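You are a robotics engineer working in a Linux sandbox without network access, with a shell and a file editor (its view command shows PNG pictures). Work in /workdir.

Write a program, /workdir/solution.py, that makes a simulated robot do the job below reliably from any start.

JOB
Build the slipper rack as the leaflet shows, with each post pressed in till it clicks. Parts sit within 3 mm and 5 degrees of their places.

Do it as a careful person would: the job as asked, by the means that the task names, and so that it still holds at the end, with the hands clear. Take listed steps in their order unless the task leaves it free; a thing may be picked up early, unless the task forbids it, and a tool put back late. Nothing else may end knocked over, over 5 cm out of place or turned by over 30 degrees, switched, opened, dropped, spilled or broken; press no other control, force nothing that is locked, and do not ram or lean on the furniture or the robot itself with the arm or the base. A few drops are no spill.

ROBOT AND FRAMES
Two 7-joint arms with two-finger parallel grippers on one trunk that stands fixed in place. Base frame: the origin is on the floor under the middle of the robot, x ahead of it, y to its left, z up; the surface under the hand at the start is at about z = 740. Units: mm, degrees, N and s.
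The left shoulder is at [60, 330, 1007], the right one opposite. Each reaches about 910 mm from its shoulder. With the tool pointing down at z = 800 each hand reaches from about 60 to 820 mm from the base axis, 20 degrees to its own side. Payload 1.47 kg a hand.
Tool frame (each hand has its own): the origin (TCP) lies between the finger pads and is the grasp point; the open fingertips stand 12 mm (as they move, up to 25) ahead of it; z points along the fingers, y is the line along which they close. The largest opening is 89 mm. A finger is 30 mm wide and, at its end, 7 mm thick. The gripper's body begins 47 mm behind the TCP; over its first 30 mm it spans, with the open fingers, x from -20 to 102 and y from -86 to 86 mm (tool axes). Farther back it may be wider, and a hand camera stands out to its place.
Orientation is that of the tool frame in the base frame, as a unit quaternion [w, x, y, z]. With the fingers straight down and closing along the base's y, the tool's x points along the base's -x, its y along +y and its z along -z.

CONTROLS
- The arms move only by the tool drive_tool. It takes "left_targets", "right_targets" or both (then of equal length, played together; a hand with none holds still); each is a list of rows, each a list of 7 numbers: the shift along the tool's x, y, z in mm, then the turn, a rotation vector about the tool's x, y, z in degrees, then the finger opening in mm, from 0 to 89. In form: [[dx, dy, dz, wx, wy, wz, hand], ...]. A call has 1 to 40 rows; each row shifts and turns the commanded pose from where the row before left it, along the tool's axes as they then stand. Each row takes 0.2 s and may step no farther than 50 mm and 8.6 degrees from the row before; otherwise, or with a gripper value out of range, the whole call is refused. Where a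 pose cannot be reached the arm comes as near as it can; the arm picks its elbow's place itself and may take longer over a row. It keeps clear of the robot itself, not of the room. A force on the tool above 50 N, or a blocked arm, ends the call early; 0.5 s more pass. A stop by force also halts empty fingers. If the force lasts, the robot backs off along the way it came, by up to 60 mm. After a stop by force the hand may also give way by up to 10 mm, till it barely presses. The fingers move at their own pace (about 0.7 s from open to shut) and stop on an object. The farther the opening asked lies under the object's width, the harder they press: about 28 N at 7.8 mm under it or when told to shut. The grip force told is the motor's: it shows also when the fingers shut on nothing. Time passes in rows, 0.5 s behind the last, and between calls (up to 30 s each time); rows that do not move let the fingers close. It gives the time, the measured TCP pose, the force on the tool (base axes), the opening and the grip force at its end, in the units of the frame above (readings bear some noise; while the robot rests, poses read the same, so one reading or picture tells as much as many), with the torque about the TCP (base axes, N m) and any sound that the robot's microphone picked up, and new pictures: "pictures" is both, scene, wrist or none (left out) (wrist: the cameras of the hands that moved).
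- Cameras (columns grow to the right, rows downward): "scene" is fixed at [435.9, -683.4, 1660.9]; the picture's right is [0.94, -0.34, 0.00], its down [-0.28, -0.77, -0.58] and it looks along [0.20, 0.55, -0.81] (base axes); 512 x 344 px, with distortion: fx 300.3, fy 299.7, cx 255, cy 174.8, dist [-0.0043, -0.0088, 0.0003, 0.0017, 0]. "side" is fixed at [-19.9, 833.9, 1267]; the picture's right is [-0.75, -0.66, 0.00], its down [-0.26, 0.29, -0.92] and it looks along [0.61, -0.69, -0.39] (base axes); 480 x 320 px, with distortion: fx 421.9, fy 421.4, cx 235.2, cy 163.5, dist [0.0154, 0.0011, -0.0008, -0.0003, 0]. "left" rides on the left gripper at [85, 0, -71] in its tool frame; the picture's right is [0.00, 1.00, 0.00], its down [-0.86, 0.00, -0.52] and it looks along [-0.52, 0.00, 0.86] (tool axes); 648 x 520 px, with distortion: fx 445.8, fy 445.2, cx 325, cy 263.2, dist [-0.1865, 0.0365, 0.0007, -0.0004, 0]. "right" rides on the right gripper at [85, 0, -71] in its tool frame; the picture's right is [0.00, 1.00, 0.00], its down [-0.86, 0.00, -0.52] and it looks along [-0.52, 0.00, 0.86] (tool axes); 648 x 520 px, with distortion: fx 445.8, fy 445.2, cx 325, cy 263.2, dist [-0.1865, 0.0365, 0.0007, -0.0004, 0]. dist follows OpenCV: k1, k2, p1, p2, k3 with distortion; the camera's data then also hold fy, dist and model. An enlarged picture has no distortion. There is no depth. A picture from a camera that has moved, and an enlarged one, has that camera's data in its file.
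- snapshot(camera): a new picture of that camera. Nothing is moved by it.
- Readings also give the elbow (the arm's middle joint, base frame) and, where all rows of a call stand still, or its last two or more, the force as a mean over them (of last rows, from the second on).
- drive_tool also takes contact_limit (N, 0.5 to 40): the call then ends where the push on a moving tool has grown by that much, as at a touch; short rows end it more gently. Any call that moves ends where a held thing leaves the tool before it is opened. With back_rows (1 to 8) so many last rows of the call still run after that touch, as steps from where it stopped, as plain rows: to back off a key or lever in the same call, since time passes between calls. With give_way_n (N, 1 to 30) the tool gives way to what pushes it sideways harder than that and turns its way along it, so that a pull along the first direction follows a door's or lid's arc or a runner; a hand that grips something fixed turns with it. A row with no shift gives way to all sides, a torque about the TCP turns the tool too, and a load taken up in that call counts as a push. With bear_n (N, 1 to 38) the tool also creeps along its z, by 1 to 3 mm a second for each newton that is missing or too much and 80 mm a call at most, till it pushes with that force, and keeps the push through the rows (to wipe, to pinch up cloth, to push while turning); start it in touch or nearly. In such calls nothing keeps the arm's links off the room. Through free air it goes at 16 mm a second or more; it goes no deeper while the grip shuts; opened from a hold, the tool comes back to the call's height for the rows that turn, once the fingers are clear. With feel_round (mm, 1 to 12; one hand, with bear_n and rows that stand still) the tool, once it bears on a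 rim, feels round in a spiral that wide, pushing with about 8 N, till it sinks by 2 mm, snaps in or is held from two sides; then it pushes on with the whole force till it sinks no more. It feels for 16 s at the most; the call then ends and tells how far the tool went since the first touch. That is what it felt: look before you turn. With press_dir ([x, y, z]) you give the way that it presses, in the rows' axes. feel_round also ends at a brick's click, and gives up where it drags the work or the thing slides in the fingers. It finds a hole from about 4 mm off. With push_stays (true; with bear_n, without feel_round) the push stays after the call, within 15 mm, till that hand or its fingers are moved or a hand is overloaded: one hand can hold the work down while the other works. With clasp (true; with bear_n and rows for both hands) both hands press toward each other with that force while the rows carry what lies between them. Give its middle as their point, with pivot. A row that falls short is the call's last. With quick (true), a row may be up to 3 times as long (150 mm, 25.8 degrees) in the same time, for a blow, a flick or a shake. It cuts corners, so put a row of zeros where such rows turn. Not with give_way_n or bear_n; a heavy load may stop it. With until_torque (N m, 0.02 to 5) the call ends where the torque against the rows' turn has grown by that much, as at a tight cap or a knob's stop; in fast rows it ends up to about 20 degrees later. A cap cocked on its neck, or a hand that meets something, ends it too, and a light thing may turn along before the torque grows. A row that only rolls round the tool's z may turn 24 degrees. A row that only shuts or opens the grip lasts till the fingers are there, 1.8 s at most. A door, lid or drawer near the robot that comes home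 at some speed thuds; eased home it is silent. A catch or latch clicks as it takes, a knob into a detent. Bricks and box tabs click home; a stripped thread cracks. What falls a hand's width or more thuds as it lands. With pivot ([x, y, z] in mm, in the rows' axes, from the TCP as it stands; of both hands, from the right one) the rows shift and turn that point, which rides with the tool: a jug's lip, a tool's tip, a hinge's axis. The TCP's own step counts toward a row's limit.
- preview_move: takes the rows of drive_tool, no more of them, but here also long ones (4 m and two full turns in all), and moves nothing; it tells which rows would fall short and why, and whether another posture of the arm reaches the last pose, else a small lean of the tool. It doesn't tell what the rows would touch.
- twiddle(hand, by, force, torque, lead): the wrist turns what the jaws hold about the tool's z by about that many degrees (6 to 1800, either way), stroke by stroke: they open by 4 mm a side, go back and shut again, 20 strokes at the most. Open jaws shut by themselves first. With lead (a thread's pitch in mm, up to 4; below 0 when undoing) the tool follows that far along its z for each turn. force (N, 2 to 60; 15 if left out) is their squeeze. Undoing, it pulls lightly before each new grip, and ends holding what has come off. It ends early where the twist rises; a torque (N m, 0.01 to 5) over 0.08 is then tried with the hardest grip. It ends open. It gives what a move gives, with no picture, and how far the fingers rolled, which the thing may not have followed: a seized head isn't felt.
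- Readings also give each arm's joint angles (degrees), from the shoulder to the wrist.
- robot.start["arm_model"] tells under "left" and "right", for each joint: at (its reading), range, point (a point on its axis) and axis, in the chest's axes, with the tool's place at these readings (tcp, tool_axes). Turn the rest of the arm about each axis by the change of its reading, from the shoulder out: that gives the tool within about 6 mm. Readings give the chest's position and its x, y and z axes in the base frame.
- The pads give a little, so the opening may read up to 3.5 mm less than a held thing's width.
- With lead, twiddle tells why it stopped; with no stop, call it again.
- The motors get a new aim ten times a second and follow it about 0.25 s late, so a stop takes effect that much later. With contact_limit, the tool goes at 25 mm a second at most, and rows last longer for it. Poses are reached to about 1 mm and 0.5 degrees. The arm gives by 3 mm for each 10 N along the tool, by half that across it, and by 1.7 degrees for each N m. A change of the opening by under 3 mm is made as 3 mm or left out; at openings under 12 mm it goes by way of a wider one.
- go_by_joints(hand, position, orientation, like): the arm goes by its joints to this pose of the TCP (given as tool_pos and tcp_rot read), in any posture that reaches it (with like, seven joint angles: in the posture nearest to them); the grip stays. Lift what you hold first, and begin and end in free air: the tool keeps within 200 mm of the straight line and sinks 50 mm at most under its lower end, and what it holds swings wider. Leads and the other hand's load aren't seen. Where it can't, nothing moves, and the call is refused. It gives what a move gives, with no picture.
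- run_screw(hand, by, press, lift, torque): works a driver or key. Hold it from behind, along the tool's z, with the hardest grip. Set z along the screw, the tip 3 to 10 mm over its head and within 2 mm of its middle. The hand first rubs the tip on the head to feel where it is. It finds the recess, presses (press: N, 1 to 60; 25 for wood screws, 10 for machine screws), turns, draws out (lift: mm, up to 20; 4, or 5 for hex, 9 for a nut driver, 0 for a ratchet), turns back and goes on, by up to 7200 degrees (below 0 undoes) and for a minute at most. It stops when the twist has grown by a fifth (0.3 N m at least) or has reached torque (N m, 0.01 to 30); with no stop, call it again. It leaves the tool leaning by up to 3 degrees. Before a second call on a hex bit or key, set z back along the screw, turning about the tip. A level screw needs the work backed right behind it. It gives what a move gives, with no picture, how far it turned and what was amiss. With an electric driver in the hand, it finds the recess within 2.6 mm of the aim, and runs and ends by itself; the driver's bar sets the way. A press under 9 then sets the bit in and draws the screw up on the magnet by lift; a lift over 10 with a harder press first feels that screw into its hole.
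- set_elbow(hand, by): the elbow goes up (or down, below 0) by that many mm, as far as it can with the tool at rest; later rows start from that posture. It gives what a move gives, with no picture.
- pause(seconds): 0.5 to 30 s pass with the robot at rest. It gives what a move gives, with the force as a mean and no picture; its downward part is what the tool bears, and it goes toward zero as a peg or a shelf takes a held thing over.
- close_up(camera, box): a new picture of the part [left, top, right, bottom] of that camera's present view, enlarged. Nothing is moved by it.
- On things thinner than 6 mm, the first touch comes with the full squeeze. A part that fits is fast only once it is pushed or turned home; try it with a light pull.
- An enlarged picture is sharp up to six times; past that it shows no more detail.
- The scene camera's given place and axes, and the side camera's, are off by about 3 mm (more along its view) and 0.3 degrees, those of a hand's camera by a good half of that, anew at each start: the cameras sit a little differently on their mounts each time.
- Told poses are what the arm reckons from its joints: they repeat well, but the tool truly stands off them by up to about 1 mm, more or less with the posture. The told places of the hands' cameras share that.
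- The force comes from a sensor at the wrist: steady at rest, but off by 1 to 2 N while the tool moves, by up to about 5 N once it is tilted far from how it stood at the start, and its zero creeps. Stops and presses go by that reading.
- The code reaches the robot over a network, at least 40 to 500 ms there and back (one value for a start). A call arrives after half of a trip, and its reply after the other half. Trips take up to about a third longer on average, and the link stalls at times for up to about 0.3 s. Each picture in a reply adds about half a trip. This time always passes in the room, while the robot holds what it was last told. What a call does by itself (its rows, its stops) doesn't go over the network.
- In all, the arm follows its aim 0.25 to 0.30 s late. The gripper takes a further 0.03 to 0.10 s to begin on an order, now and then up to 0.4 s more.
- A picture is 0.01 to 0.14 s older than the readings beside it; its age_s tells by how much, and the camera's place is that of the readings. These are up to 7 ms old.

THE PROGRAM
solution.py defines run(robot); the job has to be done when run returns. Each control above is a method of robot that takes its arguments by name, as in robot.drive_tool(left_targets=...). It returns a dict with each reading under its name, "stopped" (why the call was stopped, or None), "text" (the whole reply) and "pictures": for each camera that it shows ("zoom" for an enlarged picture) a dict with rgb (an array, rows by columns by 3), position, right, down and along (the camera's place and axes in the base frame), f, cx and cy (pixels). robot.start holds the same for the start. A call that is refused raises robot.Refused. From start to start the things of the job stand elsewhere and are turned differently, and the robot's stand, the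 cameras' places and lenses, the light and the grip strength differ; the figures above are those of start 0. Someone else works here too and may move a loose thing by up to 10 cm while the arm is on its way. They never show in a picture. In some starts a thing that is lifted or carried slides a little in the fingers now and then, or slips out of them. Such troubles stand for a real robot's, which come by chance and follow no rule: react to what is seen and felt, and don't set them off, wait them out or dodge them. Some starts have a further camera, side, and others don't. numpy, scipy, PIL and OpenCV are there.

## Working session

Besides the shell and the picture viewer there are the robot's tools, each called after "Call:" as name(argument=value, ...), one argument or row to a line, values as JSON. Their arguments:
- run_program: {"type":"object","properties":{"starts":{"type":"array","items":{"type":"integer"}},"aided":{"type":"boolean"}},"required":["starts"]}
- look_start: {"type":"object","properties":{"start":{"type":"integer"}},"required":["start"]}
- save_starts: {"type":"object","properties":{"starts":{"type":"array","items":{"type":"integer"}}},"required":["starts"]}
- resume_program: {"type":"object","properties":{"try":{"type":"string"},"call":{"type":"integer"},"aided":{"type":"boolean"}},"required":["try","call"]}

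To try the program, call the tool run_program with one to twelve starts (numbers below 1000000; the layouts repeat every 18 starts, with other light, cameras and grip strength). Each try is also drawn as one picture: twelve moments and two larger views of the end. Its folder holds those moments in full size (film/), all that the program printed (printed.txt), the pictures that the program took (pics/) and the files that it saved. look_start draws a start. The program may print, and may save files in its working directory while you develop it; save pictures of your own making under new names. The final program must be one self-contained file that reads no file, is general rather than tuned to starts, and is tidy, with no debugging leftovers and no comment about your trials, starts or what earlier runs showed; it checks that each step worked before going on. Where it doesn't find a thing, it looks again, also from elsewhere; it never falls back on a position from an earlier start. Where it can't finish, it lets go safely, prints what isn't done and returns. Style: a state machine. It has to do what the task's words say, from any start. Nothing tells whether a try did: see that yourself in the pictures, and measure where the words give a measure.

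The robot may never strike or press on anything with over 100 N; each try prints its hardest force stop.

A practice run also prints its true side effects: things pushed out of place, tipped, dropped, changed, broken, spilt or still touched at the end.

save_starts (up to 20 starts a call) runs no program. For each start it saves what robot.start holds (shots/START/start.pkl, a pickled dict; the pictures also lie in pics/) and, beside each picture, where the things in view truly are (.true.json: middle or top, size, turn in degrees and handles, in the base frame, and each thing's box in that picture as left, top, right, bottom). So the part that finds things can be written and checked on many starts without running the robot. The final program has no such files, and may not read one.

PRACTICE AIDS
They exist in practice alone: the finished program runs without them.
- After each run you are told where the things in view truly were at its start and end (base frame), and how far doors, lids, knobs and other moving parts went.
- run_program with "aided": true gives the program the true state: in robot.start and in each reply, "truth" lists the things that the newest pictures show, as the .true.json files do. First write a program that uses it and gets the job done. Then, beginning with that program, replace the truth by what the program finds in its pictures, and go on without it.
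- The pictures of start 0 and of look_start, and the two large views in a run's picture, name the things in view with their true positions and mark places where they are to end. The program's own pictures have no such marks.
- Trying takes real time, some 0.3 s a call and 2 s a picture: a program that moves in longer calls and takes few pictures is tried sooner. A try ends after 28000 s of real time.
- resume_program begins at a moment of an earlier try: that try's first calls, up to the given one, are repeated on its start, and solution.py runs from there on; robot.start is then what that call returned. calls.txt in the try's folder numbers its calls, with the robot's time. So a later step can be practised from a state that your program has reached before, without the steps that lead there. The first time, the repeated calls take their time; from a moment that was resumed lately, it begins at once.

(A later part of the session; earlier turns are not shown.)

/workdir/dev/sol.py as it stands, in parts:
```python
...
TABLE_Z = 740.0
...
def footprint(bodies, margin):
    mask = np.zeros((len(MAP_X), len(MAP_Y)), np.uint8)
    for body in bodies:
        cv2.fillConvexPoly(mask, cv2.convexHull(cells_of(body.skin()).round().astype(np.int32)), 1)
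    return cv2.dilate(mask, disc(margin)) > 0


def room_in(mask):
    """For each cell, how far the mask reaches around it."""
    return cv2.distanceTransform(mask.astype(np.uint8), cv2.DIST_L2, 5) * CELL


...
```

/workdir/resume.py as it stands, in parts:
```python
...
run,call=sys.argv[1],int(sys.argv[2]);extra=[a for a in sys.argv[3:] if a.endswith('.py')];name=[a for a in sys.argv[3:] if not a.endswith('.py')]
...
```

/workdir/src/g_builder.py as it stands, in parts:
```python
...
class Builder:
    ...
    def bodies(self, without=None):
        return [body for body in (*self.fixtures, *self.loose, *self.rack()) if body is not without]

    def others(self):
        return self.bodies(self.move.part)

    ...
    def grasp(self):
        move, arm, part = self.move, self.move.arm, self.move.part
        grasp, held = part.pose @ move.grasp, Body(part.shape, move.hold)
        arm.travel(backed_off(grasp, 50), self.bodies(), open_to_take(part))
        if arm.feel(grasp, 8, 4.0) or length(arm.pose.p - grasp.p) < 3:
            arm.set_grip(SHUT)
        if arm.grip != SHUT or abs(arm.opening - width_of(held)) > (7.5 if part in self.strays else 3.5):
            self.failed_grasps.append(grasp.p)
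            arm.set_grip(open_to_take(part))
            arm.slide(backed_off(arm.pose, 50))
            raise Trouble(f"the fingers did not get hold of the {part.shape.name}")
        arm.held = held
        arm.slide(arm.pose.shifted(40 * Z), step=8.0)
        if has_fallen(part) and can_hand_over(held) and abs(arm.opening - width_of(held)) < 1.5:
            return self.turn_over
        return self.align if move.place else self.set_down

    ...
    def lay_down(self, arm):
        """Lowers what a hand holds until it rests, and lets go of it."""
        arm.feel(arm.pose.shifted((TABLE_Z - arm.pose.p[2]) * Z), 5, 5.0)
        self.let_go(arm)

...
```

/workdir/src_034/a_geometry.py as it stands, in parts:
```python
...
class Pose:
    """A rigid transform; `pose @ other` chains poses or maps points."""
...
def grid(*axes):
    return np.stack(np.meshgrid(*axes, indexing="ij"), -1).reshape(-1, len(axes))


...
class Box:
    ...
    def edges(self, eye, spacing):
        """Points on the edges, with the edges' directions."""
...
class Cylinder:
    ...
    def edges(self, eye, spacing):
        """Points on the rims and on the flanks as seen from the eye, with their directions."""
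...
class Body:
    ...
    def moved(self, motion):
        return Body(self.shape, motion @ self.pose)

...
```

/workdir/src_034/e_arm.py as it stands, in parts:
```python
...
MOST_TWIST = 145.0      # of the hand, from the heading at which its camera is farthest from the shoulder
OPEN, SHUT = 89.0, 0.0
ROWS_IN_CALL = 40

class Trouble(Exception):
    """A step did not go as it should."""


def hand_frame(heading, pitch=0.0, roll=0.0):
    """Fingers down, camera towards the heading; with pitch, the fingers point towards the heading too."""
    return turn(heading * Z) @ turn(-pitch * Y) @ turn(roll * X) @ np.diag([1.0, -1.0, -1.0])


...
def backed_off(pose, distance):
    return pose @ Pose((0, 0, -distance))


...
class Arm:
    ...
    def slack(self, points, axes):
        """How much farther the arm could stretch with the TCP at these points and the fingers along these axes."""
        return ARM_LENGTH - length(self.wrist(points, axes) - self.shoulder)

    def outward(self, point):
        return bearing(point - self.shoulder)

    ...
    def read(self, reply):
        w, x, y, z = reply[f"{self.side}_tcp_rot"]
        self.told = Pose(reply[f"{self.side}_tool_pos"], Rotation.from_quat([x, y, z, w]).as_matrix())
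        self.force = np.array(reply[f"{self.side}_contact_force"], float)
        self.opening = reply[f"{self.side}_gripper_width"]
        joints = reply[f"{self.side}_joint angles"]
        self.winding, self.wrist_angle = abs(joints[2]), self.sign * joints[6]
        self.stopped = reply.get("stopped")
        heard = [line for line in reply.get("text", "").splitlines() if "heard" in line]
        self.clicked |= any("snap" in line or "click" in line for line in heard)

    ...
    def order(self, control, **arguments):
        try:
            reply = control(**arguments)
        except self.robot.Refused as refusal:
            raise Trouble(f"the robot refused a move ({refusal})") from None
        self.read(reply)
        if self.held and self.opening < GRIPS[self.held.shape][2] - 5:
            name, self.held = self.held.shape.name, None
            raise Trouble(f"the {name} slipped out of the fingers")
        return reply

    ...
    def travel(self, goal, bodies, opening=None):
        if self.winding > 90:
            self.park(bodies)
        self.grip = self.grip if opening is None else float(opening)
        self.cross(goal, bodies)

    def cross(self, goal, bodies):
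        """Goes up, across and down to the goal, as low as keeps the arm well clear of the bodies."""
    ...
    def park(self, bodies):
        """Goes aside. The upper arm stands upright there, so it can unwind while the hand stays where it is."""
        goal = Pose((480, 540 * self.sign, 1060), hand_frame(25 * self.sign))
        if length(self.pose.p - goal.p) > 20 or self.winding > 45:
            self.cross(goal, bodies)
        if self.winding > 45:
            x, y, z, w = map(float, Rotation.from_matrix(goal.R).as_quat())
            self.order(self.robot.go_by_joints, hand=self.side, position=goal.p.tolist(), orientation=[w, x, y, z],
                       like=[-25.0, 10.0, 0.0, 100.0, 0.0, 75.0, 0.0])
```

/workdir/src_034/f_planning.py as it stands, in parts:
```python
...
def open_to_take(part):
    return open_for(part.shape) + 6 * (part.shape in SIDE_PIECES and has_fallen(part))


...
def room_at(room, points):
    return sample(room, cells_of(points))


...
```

View /workdir/v/a.png

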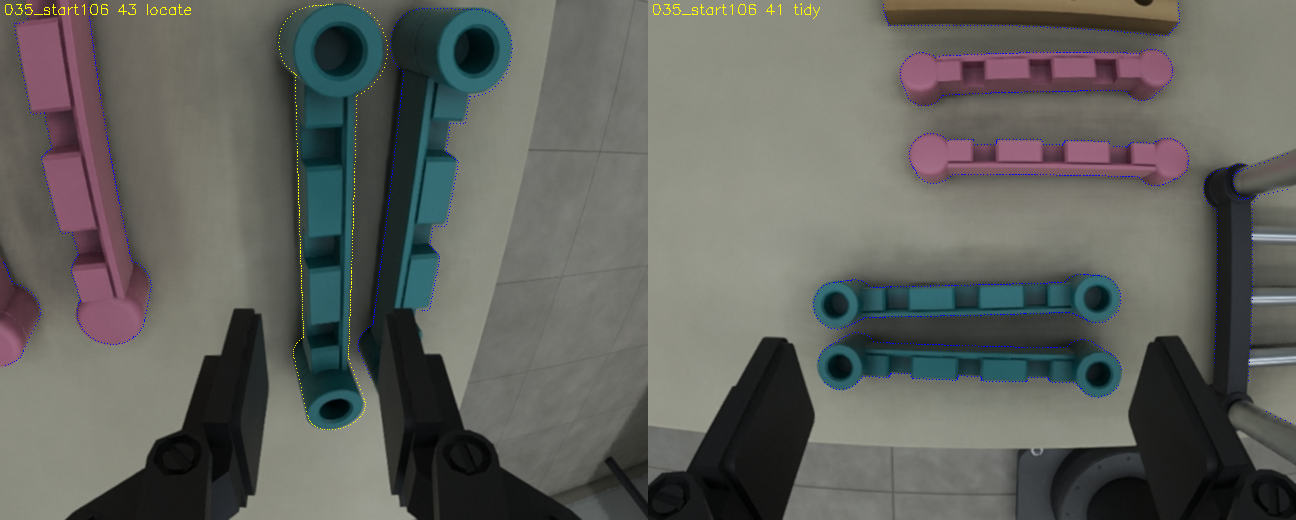

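```bash
cd /workdir
python - <<'E'
import re
p='src/e_arm.py';s=open(p).read()
s=s.replace('''    """A step did not go as it should."""

''','''    """A step did not go as it should."""


class Refusal(Trouble):
    """The robot refused a move, and nothing moved."""

''',1)
s=s.replace('''raise Trouble(f"the robot refused a move ({refusal})") from None''','''raise Refusal(f"the robot refused a move ({refusal})") from None''')
s=s.replace('''        joints = reply[f"{self.side}_joint angles"]
        self.winding, self.wrist_angle = abs(joints[2]), self.sign * joints[6]
''','''        self.joints = np.array(reply[f"{self.side}_joint angles"], float)
        self.winding, self.wrist_angle = abs(self.joints[2]), self.sign * self.joints[6]
''')
s=s.replace('''        if self.winding > 45:
            x, y, z, w = map(float, Rotation.from_matrix(goal.R).as_quat())
            self.order(self.robot.go_by_joints, hand=self.side, position=goal.p.tolist(), orientation=[w, x, y, z],
                       like=[-25.0, 10.0, 0.0, 100.0, 0.0, 75.0, 0.0])
''','''        x, y, z, w = map(float, Rotation.from_matrix(goal.R).as_quat())
        for share in (1, 0.5, 1):
            if self.winding > 45:
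                like = self.joints + share * (PARKED_JOINTS - self.joints)
                with contextlib.suppress(Refusal):
                    self.order(self.robot.go_by_joints, hand=self.side, position=goal.p.tolist(),
                               orientation=[w, x, y, z], like=like.tolist())
''')
s=s.replace('''        if self.winding > 90:
            self.park(bodies)''','''        if self.winding > MOST_WINDING:
            self.park(bodies)''')
s=s.replace('''OPEN, SHUT = 89.0, 0.0
''','''MOST_WINDING = 90.0     # of the upper arm about its own length
PARKED_JOINTS = np.array([-25.0, 10.0, 0.0, 100.0, 0.0, 75.0, 0.0])
OPEN, SHUT = 89.0, 0.0
''')
open(p,'w').write(s)
p='src/f_planning.py';s=open(p).read()
s=s.rstrip('\n')+'''


def freest_spot(arm, table, bodies):
    """The spot within an arm's reach that is farthest from the bodies and from the table's edges."""
    spots = grid(np.arange(380, 720, 10), np.arange(-700, 800, 10), [TABLE_Z])
    room = room_at(room_in(table & ~footprint(bodies, 0)), spots)
    return spots[np.argmax(room * (arm.slack(spots + 200 * Z, -Z) > 30))]


'''
open(p,'w').write(s)
p='src/g_builder.py';s=open(p).read()
s=s.replace('''        """Lowers what a hand holds until it rests, and lets go of it."""
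''','''        """Lowers what a hand holds onto a free spot until it rests, and lets go of it."""
        spot = freest_spot(arm, self.table, self.others())
        arm.cross(Pose(spot + 220 * Z, hand_frame(arm.outward(spot))), self.others())
''')
s=s.replace('''        arm.travel(backed_off(grasp, 50), self.bodies(), open_to_take(part))
''','''        arm.travel(backed_off(grasp, 50), self.bodies(), open_to_take(part))
        if arm.winding > MOST_WINDING:
            arm.travel(backed_off(grasp, 50), self.bodies())
''')
open(p,'w').write(s)
E
cat src/a_geometry.py; cat resume.py; cat dev/x2.py; cat build.py
```

```text
"""Builds the slipper rack in the leaflet's order.

The left hand sets posts and side pieces, the right hand lays rods. Parts are found by fitting
their outlines to the hand cameras' pictures; each joint is pressed until it clicks.
Units are mm, degrees and N, in the robot's base frame unless said otherwise.
"""
import copy
import functools
import itertools

import cv2
import numpy as np
from scipy.optimize import least_squares
from scipy.spatial.transform import Rotation

# ---------------------------------------------------------------------------------------------
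# Geometry
# ---------------------------------------------------------------------------------------------

X, Y, Z = np.eye(3)


def turn(vector):
    return Rotation.from_rotvec(vector, degrees=True).as_matrix()


def turn_vector(matrix):
    return Rotation.from_matrix(matrix).as_rotvec(degrees=True)


def squared(matrix):
    """The nearest true rotation."""
    return Rotation.from_matrix(matrix).as_matrix()


def wrap(angle, period=360):
    return (angle + period / 2) % period - period / 2


def direction(angle):
    angle = np.radians(angle)
    return np.stack([np.cos(angle), np.sin(angle), 0 * angle], -1)


def bearing(vector):
    return np.degrees(np.arctan2(vector[1], vector[0]))


def length(vector):
    return np.linalg.norm(vector, axis=-1)


def unit(vector):
    return vector / np.maximum(length(vector), 1e-9)[..., None]


def angle_between(a, b):
    return np.degrees(np.arctan2(length(np.cross(a, b)), np.dot(a, b)))


def turn_onto(a, b):
    """The smallest turn that lays direction a onto direction b, as a rotation vector."""
    return unit(np.cross(a, b)) * angle_between(a, b)


class Pose:
    """A rigid transform; `pose @ other` chains poses or maps points."""

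    def __init__(self, p=(0, 0, 0), R=np.eye(3)):
        self.p, self.R = np.array(p, float), R

    def __matmul__(self, other):
        if isinstance(other, Pose):
            return Pose(self.R @ other.p + self.p, self.R @ other.R)
        return np.asarray(other, float) @ self.R.T + self.p

    def inverse(self):
        return Pose(-self.R.T @ self.p, self.R.T)

    def shifted(self, shift):
        return Pose(self.p + shift, self.R)

    def changed(self, change):
        """Shifted by change[:3] and turned about its origin by change[3:], in the outer axes."""
        return Pose(self.p + change[:3], turn(change[3:]) @ self.R)

    @property
    def yaw(self):
        return bearing(self.R[:, 0])


def level(p, yaw=0.0):
    return Pose(p, turn(yaw * Z))


def spread(low, high, spacing):
    """Points at the middles of equal stretches of about this spacing."""
    count = max(1, int(round((high - low) / spacing)))
    return low + (np.arange(count) + 0.5) * (high - low) / count


def span(half, spacing):
    return np.linspace(-half, half, int(np.ceil(2 * half / spacing)) + 1)


def grid(*axes):
    return np.stack(np.meshgrid(*axes, indexing="ij"), -1).reshape(-1, len(axes))


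def slab(origin, rays, half):
    with np.errstate(divide="ignore", invalid="ignore"):
        a, b = (-half - origin) / rays, (half - origin) / rays
    return np.fmin(a, b), np.fmax(a, b)


class Box:
    def __init__(self, xs, ys, zs, colour=None):
        bounds = np.array([xs, ys, zs], float)
        self.pose, self.half = Pose(bounds.mean(1)), np.ptp(bounds, axis=1) / 2
        self.colour = colour

    def distance(self, points):
        over = np.abs(points - self.pose.p) - self.half
        return length(np.maximum(over, 0)) + np.minimum(over.max(-1), 0)

    def entry(self, eye, rays):
        """How far each ray goes before it enters the solid; infinite where it misses."""
        near, far = slab(eye - self.pose.p, rays, self.half)
        near, far = near.max(1), far.min(1)
        return np.where((near < far) & (far > 0), near, np.inf)

    def edges(self, eye, spacing):
        """Points on the edges, with the edges' directions."""
        points, tangents = [], []
        for axis, half in enumerate(self.half):
            axes = [[-h, h] for h in self.half]
            axes[axis] = spread(-half, half, spacing)
            points.append(grid(*axes))
            tangents.append(np.tile(np.eye(3)[axis], (len(points[-1]), 1)))
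        return self.pose @ np.vstack(points), np.vstack(tangents)

    def skin(self, spacing):
        points = grid(*(span(h, spacing) for h in self.half))
        return self.pose @ points[(np.abs(points) > self.half - 1e-6).any(1)]


class Cylinder:
    def __init__(self, start, end, radius, colour=None):
        start, end = np.array(start, float), np.array(end, float)
        self.pose = Pose((start + end) / 2, turn(turn_onto(Z, end - start)))
        self.half, self.radius, self.colour = length(end - start) / 2, radius, colour

    def distance(self, points):
        local = (points - self.pose.p) @ self.pose.R
        side, end = length(local[..., :2]) - self.radius, np.abs(local[..., 2]) - self.half
        return np.hypot(np.maximum(side, 0), np.maximum(end, 0)) + np.minimum(np.maximum(side, end), 0)

    def entry(self, eye, rays):
        """How far each ray goes before it enters the solid; infinite where it misses."""
        eye, rays = (eye - self.pose.p) @ self.pose.R, rays @ self.pose.R
        a, b = (rays[:, :2] ** 2).sum(1) + 1e-12, rays[:, :2] @ eye[:2]
        square = b * b - a * (eye[:2] @ eye[:2] - self.radius ** 2)
        root = np.sqrt(np.maximum(square, 0))
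        near, far = slab(eye[2], rays[:, 2], self.half)
        near, far = np.maximum(near, (-b - root) / a), np.minimum(far, (-b + root) / a)
        return np.where((near < far) & (far > 0), near, np.inf)

    def edges(self, eye, spacing):
        """Points on the rims and on the flanks as seen from the eye, with their directions."""
        eye = (eye - self.pose.p) @ self.pose.R
        angles = spread(0, 2 * np.pi, spacing / self.radius)
        graze = np.arccos(min(1.0, self.radius / max(length(eye[:2]), 1e-6)))
        rims = grid(angles, [-self.half, self.half])
        flanks = grid(np.arctan2(eye[1], eye[0]) + np.array([-graze, graze]),
                      spread(-self.half, self.half, 2 * spacing))
        round_rims = np.c_[-np.sin(rims[:, 0]), np.cos(rims[:, 0]), np.zeros(len(rims))]
        tangents = np.vstack([round_rims, np.tile(Z, (len(flanks), 1))])
        return self.at(np.vstack([rims, flanks])), tangents @ self.pose.R.T

    def skin(self, spacing):
        return self.at(grid(np.radians(np.arange(0, 360, 45)), span(self.half, spacing)))

    def at(self, angle_and_height):
        angle, height = angle_and_height.T
        return self.pose @ np.c_[self.radius * np.cos(angle), self.radius * np.sin(angle), height]


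class Shape:
    """A union of solids, in its own frame."""

    def __init__(self, name, solids):
        self.name, self.solids = name, solids
        self.colours = {solid.colour for solid in solids}
        self.skin = np.vstack([solid.skin(9.0) for solid in solids])

    def distance(self, points):
        return np.min([solid.distance(points) for solid in self.solids], axis=0)

    def entry(self, eye, rays):
        return np.min([solid.entry(eye, rays) for solid in self.solids], axis=0)


class Body:
    """A shape at a pose."""

    def __init__(self, shape, pose):
        self.shape, self.pose = shape, pose

    def skin(self):
        return self.pose @ self.shape.skin

    def distance(self, points):
        return self.shape.distance(self.pose.inverse() @ points)

    def moved(self, motion):
        return Body(self.shape, motion @ self.pose)

    def entry(self, eye, rays):
        return self.shape.entry(self.pose.inverse() @ eye, rays @ self.pose.R)


def skins(bodies):
    return np.vstack([np.zeros((0, 3)), *(body.skin() for body in bodies)])


# resume.py run call [state] [extra files]: build solution.py that resumes from the saved state
import sys,pickle,subprocess
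run,call=sys.argv[1],int(sys.argv[2]);extra=[a for a in sys.argv[3:] if a.endswith('.py')];name=[a for a in sys.argv[3:] if not a.endswith('.py')]
st=[s for s in pickle.load(open(f'runs/{run}/states.pkl','rb')) if s[0]==call and (not name or s[1]==name[0])]
print([s[:2] for s in st])
open('dev/_resume.py','w').write('_RESUME=%r\n'%(st[0],))
subprocess.run(['python','build.py','dev/devlog.py','dev/_resume.py',*extra])
def experiment(b):
    # run until no strays are left and one more part is built
    choose=Builder.choose;seen={}
    def c(self):
        if not self.strays and not self.unpressed:
            seen.setdefault('n',len(self.built))
            if len(self.built)>seen['n']: return self.finish
        return choose(self)
    Builder.choose=c;b.troubles=min(b.troubles,2)
    b.run(getattr(b,_RESUME[1]))
import glob,sys
src=''.join(open(f).read() for f in sorted(glob.glob('/workdir/src/*.py')))
open('/workdir/dev/sol.py','w').write(src)
extra=''.join('\n\n'+open(f).read() for f in sys.argv[1:])
open('/workdir/solution.py','w').write(src.rstrip()+'\n'+extra)
```

```bash
cd /workdir; sed -i 's/^import copy$/import contextlib\nimport copy/' src/a_geometry.py; python resume.py 035_start104 430 align dev/x2.py
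```

```text
[(430, 'align')]
```

Call:
resume_program(
  try="035_start104",
  call=430,
)

```text
start 104: the program ran to its end; ended at 1086 s after 46 calls; force stops 0; side effects: none; picture: runs/036_start104/film.png
truly, at the start (base frame, mm): rack base middle [621.0, 110.0, 753.0], turned -151.0 degrees; teal side piece middle [470.0, 433.0, 761.0], turned -178.0 degrees; teal side piece middle [536.0, 483.0, 761.0], turned 2.0 degrees; shelf rod middle [625.0, -96.0, 762.0], turned 90.0 degrees; shelf rod middle [625.0, -134.0, 762.0], turned 90.0 degrees; shelf rod middle [625.0, -176.0, 762.0], turned 90.0 degrees; pink side piece middle [590.0, 445.0, 754.0], turned 0.0 degrees; pink side piece middle [641.0, 538.0, 754.0], turned 180.0 degrees; shelf rod middle [625.0, -216.0, 762.0], turned 90.0 degrees; shelf rod middle [625.0, -254.0, 762.0], turned 90.0 degrees; shelf rod middle [625.0, -294.0, 762.0], turned 90.0 degrees; rack post middle [720.0, 520.0, 799.0], turned -90.0 degrees; rack post middle [720.0, 470.0, 799.0], turned -90.0 degrees; rack post middle [720.0, 420.0, 799.0], turned -90.0 degrees; rack post middle [720.0, 370.0, 799.0], turned -90.0 degrees; rack post middle [770.0, 520.0, 799.0], turned -90.0 degrees
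truly, at the end (base frame, mm): rack base middle [516.0, 139.0, 753.0], turned 90.0 degrees; teal side piece middle [517.0, -11.0, 862.0], turned 90.0 degrees; teal side piece middle [516.0, 289.0, 862.0], turned -90.0 degrees; shelf rod middle [558.0, 140.0, 865.0], turned -180.0 degrees; shelf rod middle [516.0, 140.0, 865.0], turned -180.0 degrees; shelf rod middle [474.0, 138.0, 865.0], turned -180.0 degrees; pink side piece middle [517.0, -11.0, 972.0], turned 90.0 degrees; pink side piece middle [516.0, 289.0, 972.0], turned -90.0 degrees; shelf rod middle [558.0, 140.0, 982.0], turned -180.0 degrees; shelf rod middle [517.0, 138.0, 982.0], turned -180.0 degrees; shelf rod middle [625.0, -294.0, 762.0], turned 90.0 degrees; rack post middle [441.0, -11.0, 805.0], turned -146.0 degrees; rack post middle [591.0, -11.0, 805.0], turned -170.0 degrees; rack post middle [591.0, 289.0, 805.0], turned -129.0 degrees; rack post middle [441.0, 289.0, 805.0], turned -102.0 degrees; rack post middle [441.0, 289.0, 922.0], turned -109.0 degrees
Not done: 1 x rod not in place.
```

```bash
cd /workdir; head -14 runs/036_start104/log.txt | cut -c1-200; cat > dev/x3.py <<'E'
def experiment(b):
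    b.run(b.give_up)
E
python resume.py 035_start104 430 align dev/x3.py
```

```text
> align t 0 call 430
    #431 r n22 [ 479.3 -540.3 1060.5] h-25.0 l0.1 F [-0.4  0.5 -0.9] w 12.8 J -123 12 103 104 -11 79 7 
    #431 r n0 [ 479.3 -540.3 1060.5] h-25.0 l0.1 F [-0.4  0.5 -0.9] w 12.8 J -123 12 103 104 -11 79 7 
    #431 r n0 [ 479.3 -540.3 1060.5] h-25.0 l0.1 F [-0.4  0.5 -0.9] w 12.8 J -123 12 103 104 -11 79 7 
    #431 r n0 [ 479.3 -540.3 1060.5] h-25.0 l0.1 F [-0.4  0.5 -0.9] w 12.8 J -123 12 103 104 -11 79 7 
    #432 r n20 [ 558.9  -67.8 1052.2] h90.1 l19.9 F [-0.3  0.1 -1.2] w 12.8 J -41 29 78 94 -12 68 -54 
    #433 r n2 [ 558.9  -68.  1052.3] h90.1 l19.9 F [-0.3  0.2 -0.9] w 12.8 J -41 29 78 94 -12 68 -54 
   fit v[0] base black+teal+pink+cap [0.1 0.  0.  0.  0.  0.1 0.2] share 0.86 n 308 [557.8 138.7 981.5] h90.3 l0.0
> insert t 990.2 call 433
    #434 r n17 [ 558.5  133.6 1016.9] h90.1 l19.9 F [-0.5  0.1 -1.1] w 12.8 J 3 46 60 69 -27 69 -36 
    #435 r n3 [ 558.4  133.9 1011.5] h90.6 l20.0 F [-0.2  0.4 -0.7] w 12.8 J 3 46 60 69 -27 68 -36 
    #436 r n10 [558.1 134.5 995. ] h90.4 l19.8 F [0.7 0.8 2.4] w 12.8 J 2 46 60 72 -28 66 -36 
    #437 r n1 [557.9 134.2 992.6] h90.3 l20.1 F [-0.4  0.  -0.5] w 28.3 J 2 46 60 73 -27 65 -36 
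    #438 r n4 [ 557.9  135.1 1037.9] h90.3 l20.1 F [-0.7  0.2 -0.3] w 28.3 J 4 45 60 65 -26 72 -36 
[(430, 'align')]
```

Call:
resume_program(
  try="035_start104",
  call=430,
)

```text
start 104: the program ran to its end; ended at 1001 s after 6 calls; force stops 0; side effects: none; picture: runs/037_start104/film.png
truly, at the start (base frame, mm): rack base middle [621.0, 110.0, 753.0], turned -151.0 degrees; teal side piece middle [470.0, 433.0, 761.0], turned -178.0 degrees; teal side piece middle [536.0, 483.0, 761.0], turned 2.0 degrees; shelf rod middle [625.0, -96.0, 762.0], turned 90.0 degrees; shelf rod middle [625.0, -134.0, 762.0], turned 90.0 degrees; shelf rod middle [625.0, -176.0, 762.0], turned 90.0 degrees; pink side piece middle [590.0, 445.0, 754.0], turned 0.0 degrees; pink side piece middle [641.0, 538.0, 754.0], turned 180.0 degrees; shelf rod middle [625.0, -216.0, 762.0], turned 90.0 degrees; shelf rod middle [625.0, -254.0, 762.0], turned 90.0 degrees; shelf rod middle [625.0, -294.0, 762.0], turned 90.0 degrees; rack post middle [720.0, 520.0, 799.0], turned -90.0 degrees; rack post middle [720.0, 470.0, 799.0], turned -90.0 degrees; rack post middle [720.0, 420.0, 799.0], turned -90.0 degrees; rack post middle [720.0, 370.0, 799.0], turned -90.0 degrees; rack post middle [770.0, 520.0, 799.0], turned -90.0 degrees
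truly, at the end (base frame, mm): rack base middle [516.0, 139.0, 753.0], turned 90.0 degrees; teal side piece middle [517.0, -11.0, 862.0], turned 90.0 degrees; teal side piece middle [516.0, 289.0, 862.0], turned -90.0 degrees; shelf rod middle [558.0, 140.0, 865.0], turned -180.0 degrees; shelf rod middle [516.0, 140.0, 865.0], turned -180.0 degrees; shelf rod middle [474.0, 138.0, 865.0], turned -180.0 degrees; pink side piece middle [517.0, -11.0, 972.0], turned 90.0 degrees; pink side piece middle [516.0, 289.0, 972.0], turned -90.0 degrees; shelf rod middle [510.0, -419.0, 746.0], turned 79.0 degrees; shelf rod middle [625.0, -254.0, 762.0], turned 90.0 degrees; shelf rod middle [625.0, -294.0, 762.0], turned 90.0 degrees; rack post middle [441.0, -11.0, 805.0], turned -146.0 degrees; rack post middle [591.0, -11.0, 805.0], turned -170.0 degrees; rack post middle [591.0, 289.0, 805.0], turned -129.0 degrees; rack post middle [441.0, 289.0, 805.0], turned -102.0 degrees; rack post middle [441.0, 289.0, 922.0], turned -109.0 degrees
Not done: 3 x rod not in place.
```

```bash
cd /workdir; python - <<'E'
p='src/e_arm.py';s=open(p).read()
s=s.replace('''        self.joints = np.array(reply[f"{self.side}_joint angles"], float)
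        self.winding, self.wrist_angle = abs(self.joints[2]), self.sign * self.joints[6]
''','''        joints = reply[f"{self.side}_joint angles"]
        self.winding, self.wrist_angle = abs(joints[2]), self.sign * joints[6]
''')
a=s.index("        x, y, z, w = map(float, Rotation.from_matrix(goal.R).as_quat())\n        for share")
b=s.index("orientation=[w, x, y, z], like=like.tolist())\n")+len("orientation=[w, x, y, z], like=like.tolist())\n")
s=s[:a]+'''        if self.winding > 45:
            x, y, z, w = map(float, Rotation.from_matrix(goal.R).as_quat())
            with contextlib.suppress(Refusal):      # the arm can work on as it is
                self.order(self.robot.go_by_joints, hand=self.side, position=goal.p.tolist(),
                           orientation=[w, x, y, z], like=PARKED_JOINTS)
'''+s[b:]
s=s.replace("PARKED_JOINTS = np.array([-25.0, 10.0, 0.0, 100.0, 0.0, 75.0, 0.0])","PARKED_JOINTS = [-25.0, 10.0, 0.0, 100.0, 0.0, 75.0, 0.0]")
open(p,'w').write(s)
E
cat src/b_parts.py src/c_vision.py
```

```text
# ---------------------------------------------------------------------------------------------
# The parts. A part's z points up as it stands in the rack, and its x runs along its length.
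# ---------------------------------------------------------------------------------------------

TABLE_Z = 740.0
HALF_LENGTH, HALF_WIDTH = 150.0, 75.0       # from the rack's middle to its posts
BOSS_RADIUS = 13.5
BASE_HEIGHT, BASE_ROD_HEIGHT = 26.0, 15.0
POST_LENGTH, PEG_LENGTH = 112.0, 17.0
TEAL_HEIGHT, BAR_HEIGHT = 42.0, 28.0
POST_IN_SIDE = 20.0                         # how deep a post's top sits in a side piece
ROD_HALF, ROD_RADIUS = 154.0, 6.5
SHINE_RADIUS = 3.8                          # a rod's flanks mirror the table, so only this much of it stands out
SHINE_LIFT = 3.5                            # how far over the axis of a lying rod or post its shine seems to be
ROD_IN_SIDE = 23.5                          # height of a rod's axis over a side piece's underside
NOTCHES = (-42.0, 0.0, 42.0)
SIGNS = (-1, 1)


def upright(x, y, low, high, radius, colour):
    return Cylinder((x, y, low), (x, y, high), radius, colour)


def side_piece(colour, boss):
    """Its origin is under its middle, and its notches open towards +y. A boss is a list of heights and radii."""
    blocks = [(-64, -49.2), (-34.8, -7.2), (7.2, 34.8), (49.2, 64)]
    return Shape(colour, [upright(s * HALF_WIDTH, 0, 0, *size, colour) for s in SIGNS for size in boss]
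                 + [Box((-64, 64), (-8.5, -4.8), (5, BAR_HEIGHT), colour),
                    Box((-64, 64), (-8.5, 8.5), (5, ROD_IN_SIDE - ROD_RADIUS), colour)]
                 + [Box(xs, (-8.5, 8.5), (5, BAR_HEIGHT), colour) for xs in blocks])


CORNERS = [(sx * HALF_LENGTH, sy * HALF_WIDTH) for sx in SIGNS for sy in SIGNS]
BASE = Shape("base", [upright(x, y, 0, BASE_HEIGHT, BOSS_RADIUS, "black") for x, y in CORNERS]
             + [upright(x, y, 0, 8, 14.5, "black") for x, y in CORNERS]
             + [Box((s * HALF_LENGTH - 8, s * HALF_LENGTH + 8), (-64, 64), (6, 24), "black") for s in SIGNS]
             + [Cylinder((-142, y, BASE_ROD_HEIGHT), (142, y, BASE_ROD_HEIGHT), ROD_RADIUS, None) for y in NOTCHES])
POST = Shape("post", [upright(0, 0, 0, 2, 5.5, "black"),
                      upright(0, 0, 2, PEG_LENGTH, 7.0, "black"),
                      upright(0, 0, PEG_LENGTH, PEG_LENGTH + 4, 9.5, "black"),
                      upright(0, 0, PEG_LENGTH + 4, POST_LENGTH - 1.2, 9.5, "steel"),
                      upright(0, 0, POST_LENGTH - 0.1, POST_LENGTH, 8.6, "cap")])
POST_SHINE = Shape("post", [*POST.solids[:3], upright(0, 0, PEG_LENGTH + 4, POST_LENGTH - 1.2, 5.5, "steel")])
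ROD = Shape("rod", [Cylinder((-ROD_HALF, 0, 0), (ROD_HALF, 0, 0), ROD_RADIUS)])
ROD_SHINE = Shape("rod", [Cylinder((-ROD_HALF, 0, 0), (ROD_HALF, 0, 0), SHINE_RADIUS, "steel")])
TEAL = side_piece("teal", [(TEAL_HEIGHT, BOSS_RADIUS)])
PINK = side_piece("pink", [(BAR_HEIGHT - 4, BOSS_RADIUS), (BAR_HEIGHT - 1, BOSS_RADIUS - 1.5)])
SIDE_PIECES = (TEAL, PINK)

HOLDER = Shape("holder", [Box((-100, 100), (-42, 42), (0, 22), "wood")])
HOLDER_SLOTS = [(x, y, 3.0) for x in (-75, -25, 25, 75) for y in (-25, 25)]
CRADLE = Shape("cradle", [Box((s * 100 - 11, s * 100 + 11), (-126, 126), (0, 23)) for s in SIGNS])
CRADLE_SLOTS = [(0.0, y, 22.0) for y in (-100, -60, -20, 20, 60, 100)]
ROD_ROW = Shape("rods", [Cylinder((-ROD_HALF, y, z), (ROD_HALF, y, z), SHINE_RADIUS, "steel")
                         for _, y, z in CRADLE_SLOTS])

# For each part: its shape as it stands out when it lies on the table, and its main colour.
LOOKS = {POST: (POST_SHINE, "steel"), ROD: (ROD_SHINE, "steel"), TEAL: (TEAL, "teal"), PINK: (PINK, "pink")}
# For each part: the point that the fingers close on, how far before it the TCP stands, and its width there.
GRIPS = {BASE: ((0, 0, BASE_ROD_HEIGHT), 13, 13), POST: ((0, 0, POST_LENGTH - 22), 9, 19), ROD: ((0, 0, 0), 8, 13),
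         TEAL: ((0, 0, 16), 12, 17), PINK: ((0, 0, 16), 12, 17)}
TOPS = {POST: POST_LENGTH, ROD: ROD_RADIUS, TEAL: BAR_HEIGHT, PINK: BAR_HEIGHT}
DEPTHS = {POST: PEG_LENGTH, ROD: BAR_HEIGHT - ROD_IN_SIDE + ROD_RADIUS, TEAL: POST_IN_SIDE, PINK: POST_IN_SIDE}


def long_axis(part):
    return part.pose.R[:, 2 if part.shape is POST else 0]


def middle_of(shape):
    looks, colour = LOOKS[shape]
    return np.mean([solid.pose.p for solid in looks.solids if solid.colour == colour], axis=0)


def lying(shape, frame):
    """The pose of a part that is turned so and rests on a level top, with its middle over the origin."""
    return Pose(frame @ middle_of(shape) * (-1, -1, 0) - (shape.skin @ frame[2]).min() * Z, frame)


def ways_to_lie(shape):
    if shape is POST:
        return [lying(POST, turn(yaw * Z) @ turn(90 * Y)) for yaw in (0, 180)]
    return [lying(shape, turn(roll * X)) for roll in ((0,) if shape is ROD else (0, 180, 90, -90))]


def roll_of(piece):
    """How far a side piece is rolled about its length from standing, to the nearest quarter turn."""
    return 90 * round(bearing(piece.pose.R[2, :0:-1]) / 90)


def has_fallen(part):
    """Whether a part has to be set upright before it can be built in."""
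    if part.shape is POST:
        return part.pose.R[2, 2] < 0.8
    return part.shape in SIDE_PIECES and roll_of(part) != 0


def tier(socket_top, side):
    """Three of the leaflet's steps: posts, side pieces and rods, each with its place in the base's frame."""
    foot = socket_top - PEG_LENGTH
    deck = foot + POST_LENGTH - POST_IN_SIDE
    return [[Body(POST, Pose((x, y, foot))) for x, y in CORNERS],
            [Body(side, level((s * HALF_LENGTH, 0, deck), s * 90)) for s in SIGNS],
            [Body(ROD, Pose((0, y, deck + ROD_IN_SIDE))) for y in NOTCHES]]


LOWER_TIER = tier(BASE_HEIGHT, TEAL)
STEPS = LOWER_TIER + tier(LOWER_TIER[1][0].pose.p[2] + TEAL_HEIGHT, PINK)
PLACES = [place for step in STEPS for place in step]


def fingertip_reach(opening):
    """How far the fingertips stand ahead of the TCP."""
    return np.sqrt(55.0 ** 2 - (opening / 2 - 8.2) ** 2) - 29.6


def fingers(opening):
    tip, solids = fingertip_reach(opening), []
    for side in SIGNS:
        for out, zs in (((0, 7), (-17, 0)), ((0, 15), (-40, -17)), ((0, 27), (-52, -40)),
                        ((0, 42), (-62, -52)), ((0, 52), (-95, -62))):
            solids.append(Box((-16, 16), side * (opening / 2 + np.array(out)), tip + np.array(zs)))
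    return solids


@functools.lru_cache(maxsize=None)
def hand_shape(opening):
    return Shape("hand", fingers(opening) + [
        Box((-32, 32), (-53, 53), (-150, -44)),         # body
        Box((-61, -30), (-20, 20), (-115, -76)),        # box on the body's back
        Box((73, 109), (-18, 18), (-97, -58)),          # camera
        Box((30, 85), (-6, 6), (-125, -85)),            # camera's strut
        Cylinder((0, 0, -295), (0, 0, -150), 46)])      # wrist


# ---------------------------------------------------------------------------------------------
# Seeing
# ---------------------------------------------------------------------------------------------

CAMERA_MOUNT = Pose((85, 0, -71), turn(31.16 * -Y) @ turn(90 * Z))
CAMERA_SLANT = 31.0

# For each colour: weights for red, green and blue, the table being (1, 1, 1), and the weighted
# sum above which a pixel has the colour.
COLOURS = {"black": ((-0.33, -0.34, -0.33), -0.48),
           "teal": ((-1.0, 0.95, -0.27), -0.13),
           "pink": ((0.5, -1.0, 0.5), 0.14),
           "wood": ((1.0, 0.0, -1.0), 0.16),
           "steel": ((-0.5, -0.5, 1.0), 0.07),
           "cap": ((-0.3, -0.5, 1.0), 0.26)}


def colour_excess(image, colour):
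    """How much each pixel has of a colour; above 0 where it has that colour."""
    weights, threshold = COLOURS[colour]
    return image @ np.float32(weights) - np.float32(threshold)


def has_colour(image, colour):
    if colour == "teal":        # its edges are told by their darkness too, but its patches by their hue alone
        return image @ np.float32([-1, 0.5, 0.5]) > 0.16
    return colour_excess(image, colour) > 0


def tint(colours):
    return np.log(colours[..., [0, 2]] / colours[..., 1:2])


def table_colour(rgb, usual):
    """The table's colour in a picture. Without a usual colour for this camera, the table must fill most of it."""
    pixels = cv2.blur(rgb.astype(np.float32), (5, 5))[::4, ::4].reshape(-1, 3) + 1
    light = pixels.mean(1)
    pixels = pixels[light > 0.7 * np.percentile(light, 90)]
    if usual is None:
        usual = np.median(pixels, axis=0)
    alike = length(tint(pixels) - tint(usual)) < 0.07
    return np.median(pixels[alike], axis=0) if alike.sum() > 200 else usual


def sample(image, pixels):
    pixels = pixels.astype(np.float32)
    flat = pixels.reshape(-1, 2)
    width = 1024
    padded = np.zeros((-(-len(flat) // width) * width, 2), np.float32)
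    padded[:len(flat)] = flat
    values = cv2.remap(image, padded.reshape(-1, width, 2), None, cv2.INTER_LINEAR, borderMode=cv2.BORDER_REPLICATE)
    return values.reshape(len(padded), -1)[:len(flat)].reshape(pixels.shape[:-1] + image.shape[2:])


class Calibration:
    """How a hand's camera sits off its told place, and how the hand is tilted against its told pose."""

    def __init__(self, change=np.zeros(8)):
        self.mount = CAMERA_MOUNT @ Pose().changed(change[:6])
        self.tilt = turn(np.r_[change[6:8], 0])

    def true(self, told):
        return Pose(told.p, self.tilt @ told.R)

    def told(self, true):
        return Pose(true.p, self.tilt.T @ true.R)


class View:
    """A hand camera's picture, with the hand's pose and what the fingers hide of it."""

    def __init__(self, picture, calibration, opening, usual_colour):
        axes = np.array([picture[key] for key in ("right", "down", "along")], float).T
        self.told = Pose(picture["position"], squared(axes)) @ CAMERA_MOUNT.inverse()
        self.calibrate(calibration)
        self.focal = np.array([picture["f"], picture.get("fy", picture["f"])])
        self.centre = np.array([picture["cx"], picture["cy"]])
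        self.distortion = np.array(picture.get("dist", np.zeros(5)), float)
        self.rgb = picture["rgb"]
        self.size = np.array(self.rgb.shape[1::-1])
        self.table_colour = table_colour(self.rgb, usual_colour)
        self.image = self.rgb.astype(np.float32) / self.table_colour.astype(np.float32)
        self.hidden = np.zeros(self.rgb.shape[:2], np.float32)
        self.channels = {}
        for solid in fingers(opening):
            self.cover(self.tool @ solid.pose @ grid(*([-h - 1.5, h + 1.5] for h in solid.half)))

    def calibrate(self, calibration):
        self.tool = calibration.true(self.told)
        self.camera = self.tool @ calibration.mount

    def project(self, points, camera=None):
        local = (camera or self.camera).inverse() @ points
        x, y = np.clip(np.moveaxis(local[..., :2] / np.maximum(local[..., 2:], 1e-3), -1, 0), -1.6, 1.6)
        k1, k2, p1, p2, k3 = self.distortion
        r2 = x * x + y * y
        gain = 1 + r2 * (k1 + r2 * (k2 + r2 * k3))
        bent = np.stack([x * gain + 2 * p1 * x * y + p2 * (r2 + 2 * x * x),
                         y * gain + p1 * (r2 + 2 * y * y) + 2 * p2 * x * y], -1)
        return bent * self.focal + self.centre

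    def rays(self, pixels):
        matrix = np.array([[self.focal[0], 0, self.centre[0]], [0, self.focal[1], self.centre[1]], [0, 0, 1]])
        flat = cv2.undistortPointsIter(np.array(pixels, float).reshape(-1, 1, 2), matrix, self.distortion,
                                       None, None, (cv2.TERM_CRITERIA_COUNT, 12, 0)).reshape(-1, 2)
        return unit(np.c_[flat, np.ones(len(flat))]) @ self.camera.R.T

    def cover(self, points, margin=0):
        hull = cv2.convexHull(self.project(points).astype(np.int32))
        cv2.fillConvexPoly(self.hidden, hull, 1)
        if margin:
            cv2.polylines(self.hidden, [hull], True, 1, 2 * margin)

    def without(self, bodies, margin=3):
        """The same view, with the bodies blanked out by so many pixels around them."""
        view = copy.copy(self)
        view.hidden = self.hidden.copy()
        for body in bodies:
            for solid in body.shape.solids:
                view.cover(body.pose @ solid.skin(40.0), margin)
        return view

    def shows(self, pixels, margin=3):
        inside = ((pixels >= margin) & (pixels < self.size - 1 - margin)).all(-1)
        return inside & (sample(self.hidden, pixels) < 0.01)

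    def unblocked(self, points, blockers):
        """Which points no body stands in front of."""
        rays, free = unit(points - self.camera.p), np.ones(len(points), bool)
        for body in blockers:
            free &= body.entry(self.camera.p, rays) > length(points - self.camera.p) - 2.0
        return free

    def channel(self, colour):
        if colour not in self.channels:
            self.channels[colour] = colour_excess(self.image, colour)
        return self.channels[colour]

    def outline(self, body, colour, blockers):
        """Visible points on the outline of a body's solids of one colour, with outward normals in the picture."""
        solids = [solid for solid in body.shape.solids if solid.colour == colour]
        eye = body.pose.inverse() @ self.camera.p
        spacing = np.clip(3.0 * length(eye) / self.focal[0], 0.8, 3.0)
        points, tangents = (np.vstack(part) for part in zip(*(solid.edges(eye, spacing) for solid in solids)))
        pixels = self.project(body.pose @ points)
        along = self.project(body.pose @ (points + 0.05 * tangents)) - pixels
        keep = self.shows(pixels) & (length(along) > 1e-4)
        points, pixels, normals = points[keep], pixels[keep], unit(along[keep])[:, ::-1] * (1, -1)
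        if not len(points):
            return points, pixels, normals

        def covered(offset):
            rays = self.rays(pixels + offset * normals) @ body.pose.R
            return np.isfinite(np.min([solid.entry(eye, rays) for solid in solids], axis=0))

        ahead, behind = covered(0.3), covered(-0.3)
        normals = normals * np.where(ahead, -1, 1)[:, None]
        keep = (ahead != behind) & ~covered(3.0) & self.shows(pixels + 4 * normals, 0)
        points, pixels, normals = points[keep], pixels[keep], normals[keep]
        keep = self.unblocked(body.pose @ points, [body, *blockers])
        return points[keep], pixels[keep], normals[keep]

    def nearest_edges(self, colour, pixels, normals, reach):
        """How far along each normal the colour ends, and whether it clearly does so."""
        steps = np.arange(-reach - 2, reach + 2.01, 0.5)
        path = pixels[:, None] + steps[:, None] * normals[:, None]
        profile = cv2.GaussianBlur(sample(self.channel(colour), path), (5, 1), 1.0)
        inner, outer = profile[:, :-8], profile[:, 8:]
        drop = profile[:, 2:-6] - profile[:, 6:-2]
        fitting = (inner > -0.02) & (outer < 0.6 * inner + 0.02) & self.shows(path[:, 8:], 0)
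        worth = drop * fitting * (1 - 0.4 * (steps[4:-4] / reach) ** 2) / (1 + np.maximum(outer, 0) / 0.06)
        best = np.clip(worth.argmax(1), 1, drop.shape[1] - 2)
        rows = np.arange(len(best))
        before, peak, after = (drop[rows, best + k] for k in (-1, 0, 1))
        fraction = np.clip(0.5 * (before - after) / np.minimum(before - 2 * peak + after, -1e-6), -1, 1)
        return steps[4:-4][best] + 0.5 * fraction, fitting[rows, best] & (peak > 0.035)


class Edges:
    """A body's outline in one view, matched to the picture's edges."""

    def __init__(self, view, body, colour, blockers, reach):
        self.view = view
        points, pixels, normals = view.outline(body, colour, blockers)
        self.expected = len(points)
        offsets, found = np.zeros(0), np.zeros(0, bool)
        if self.expected:
            offsets, found = view.nearest_edges(colour, pixels, normals, reach)
        self.points, self.normals = body.pose @ points[found], normals[found]
        self.pixels = pixels[found] + offsets[found, None] * self.normals
        self.doubt = np.hypot(0.65, 0.15 * view.focal[0] / length(self.points - view.camera.p))

    def misses(self, motion, bloom=0.0, camera=None):
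        """How far the edges lie off the outline once the body has moved so, as a multiple of their doubt."""
        outside = ((self.pixels - self.view.project(motion @ self.points, camera)) * self.normals).sum(1)
        return (outside - bloom) / self.doubt


def presence(views, body, colour, blockers):
    """The share of a body's outline that shows where it should, in the view that shows the most of it."""
    edges = [Edges(view, body, colour, blockers, 4) for view in views]
    return max(len(edge.points) / max(edge.expected, 12) for edge in edges)


def overlap(views, body, colours):
    """How well a body's silhouette agrees with the patches of its colours around it, from 0 to 1."""
    both = either = 0
    for view in views:
        near = np.zeros(view.hidden.shape, np.uint8)
        hull = cv2.convexHull(view.project(body.skin()).astype(np.int32))
        cv2.polylines(cv2.fillConvexPoly(near, hull, 1), [hull], True, 1, 20)
        rows, columns = np.nonzero((near > 0) & (view.hidden == 0))
        if len(rows):
            rays = view.rays(np.c_[columns, rows])
            inside = np.isfinite(body.entry(view.camera.p, rays))
            coloured = np.any([has_colour(view.image[rows, columns], colour) for colour in colours], axis=0)
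            both, either = both + (inside & coloured).sum(), either + (inside | coloured).sum()
    return both / max(1, either)


def solve(misses, spreads, first, worth):
    """The change that makes the misses least, given how far each of its numbers may be off (0: not at all).

    Neighbouring edges err together, so all of them count only as much as `worth` independent ones.
    """
    spreads = np.array(spreads, float)
    free = spreads > 0

    def expand(scaled):
        change = np.zeros(len(spreads))
        change[free] = scaled * spreads[free]
        return change

    def cost(scaled):
        miss = misses(expand(scaled))
        weight = min(1.0, worth / max(1, len(miss)))
        return np.r_[np.sign(miss) * np.sqrt(weight * np.log1p((miss / cost.scale) ** 2)), scaled]

    scaled = first[free] / spreads[free]
    for cost.scale in (4.0, 1.0):
        scaled = least_squares(cost, scaled, method="lm", max_nfev=40 * len(scaled)).x
    return expand(scaled)


class Fit:
    """The pose at which a rigid group of bodies matches the views best.

    The bodies stand where they are thought to be, and so does `frame`, which rides with them. `spreads` tells
    how far they may be shifted and turned from there, along and about the frame's axes.
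    """

    def __init__(self, views, bodies, colours, frame, spreads, blockers=(), reach=10):
        def motion(change):
            return frame @ Pose().changed(change[:6]) @ frame.inverse()

        def misses(change):
            further = motion(change) @ self.motion.inverse()
            return np.concatenate([edge.misses(further, change[6]) for edge in self.edges])

        frame = Pose(frame.p, squared(frame.R))
        self.motion, self.change = Pose(), np.zeros(7)
        for search in (reach, reach / 2 + 1, 4, 3):
            moved = [body.moved(self.motion) for body in bodies]
            self.edges = [Edges(view, body, colour, [*moved, *blockers], search)
                          for view in views for body in moved for colour in colours if colour in body.shape.colours]
            self.change = solve(misses, [*spreads, 0.4], self.change, 60)
            self.matched = int((np.abs(misses(self.change)) < 1.8).sum())
            self.motion = motion(self.change)
        self.pose = self.motion @ frame
        self.share = self.matched / max(1, sum(edge.expected for edge in self.edges))

    def good(self, share=0.6, matched=40):
        return self.share >= share and self.matched >= matched


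def calibrate(views, base):
    """A hand's calibration from several views of the base, and the share of the edges that it explains."""
    def base_at(change):
        return base.changed(np.r_[change[8:10], 0, 0, 0, change[10]])

    def misses(change):
        trial, motion = Calibration(change), base_at(change) @ pose.inverse()
        return np.concatenate([edge.misses(motion, change[11], trial.true(edge.view.told) @ trial.mount)
                               for edge in edges])

    change = np.zeros(12)
    for search in (14, 8, 6, 4, 3):
        pose = base_at(change)
        for view in views:
            view.calibrate(Calibration(change))
        edges = [Edges(view, Body(BASE, pose), "black", (), search) for view in views]
        change = solve(misses, [1, 1, 1, 0.1, 0.1, 0.1, 0.2, 0.2, 5, 5, 2, 0.2], change, 2000)
    return Calibration(change), (np.abs(misses(change)) < 2.2).sum() / max(1, sum(edge.expected for edge in edges))
```

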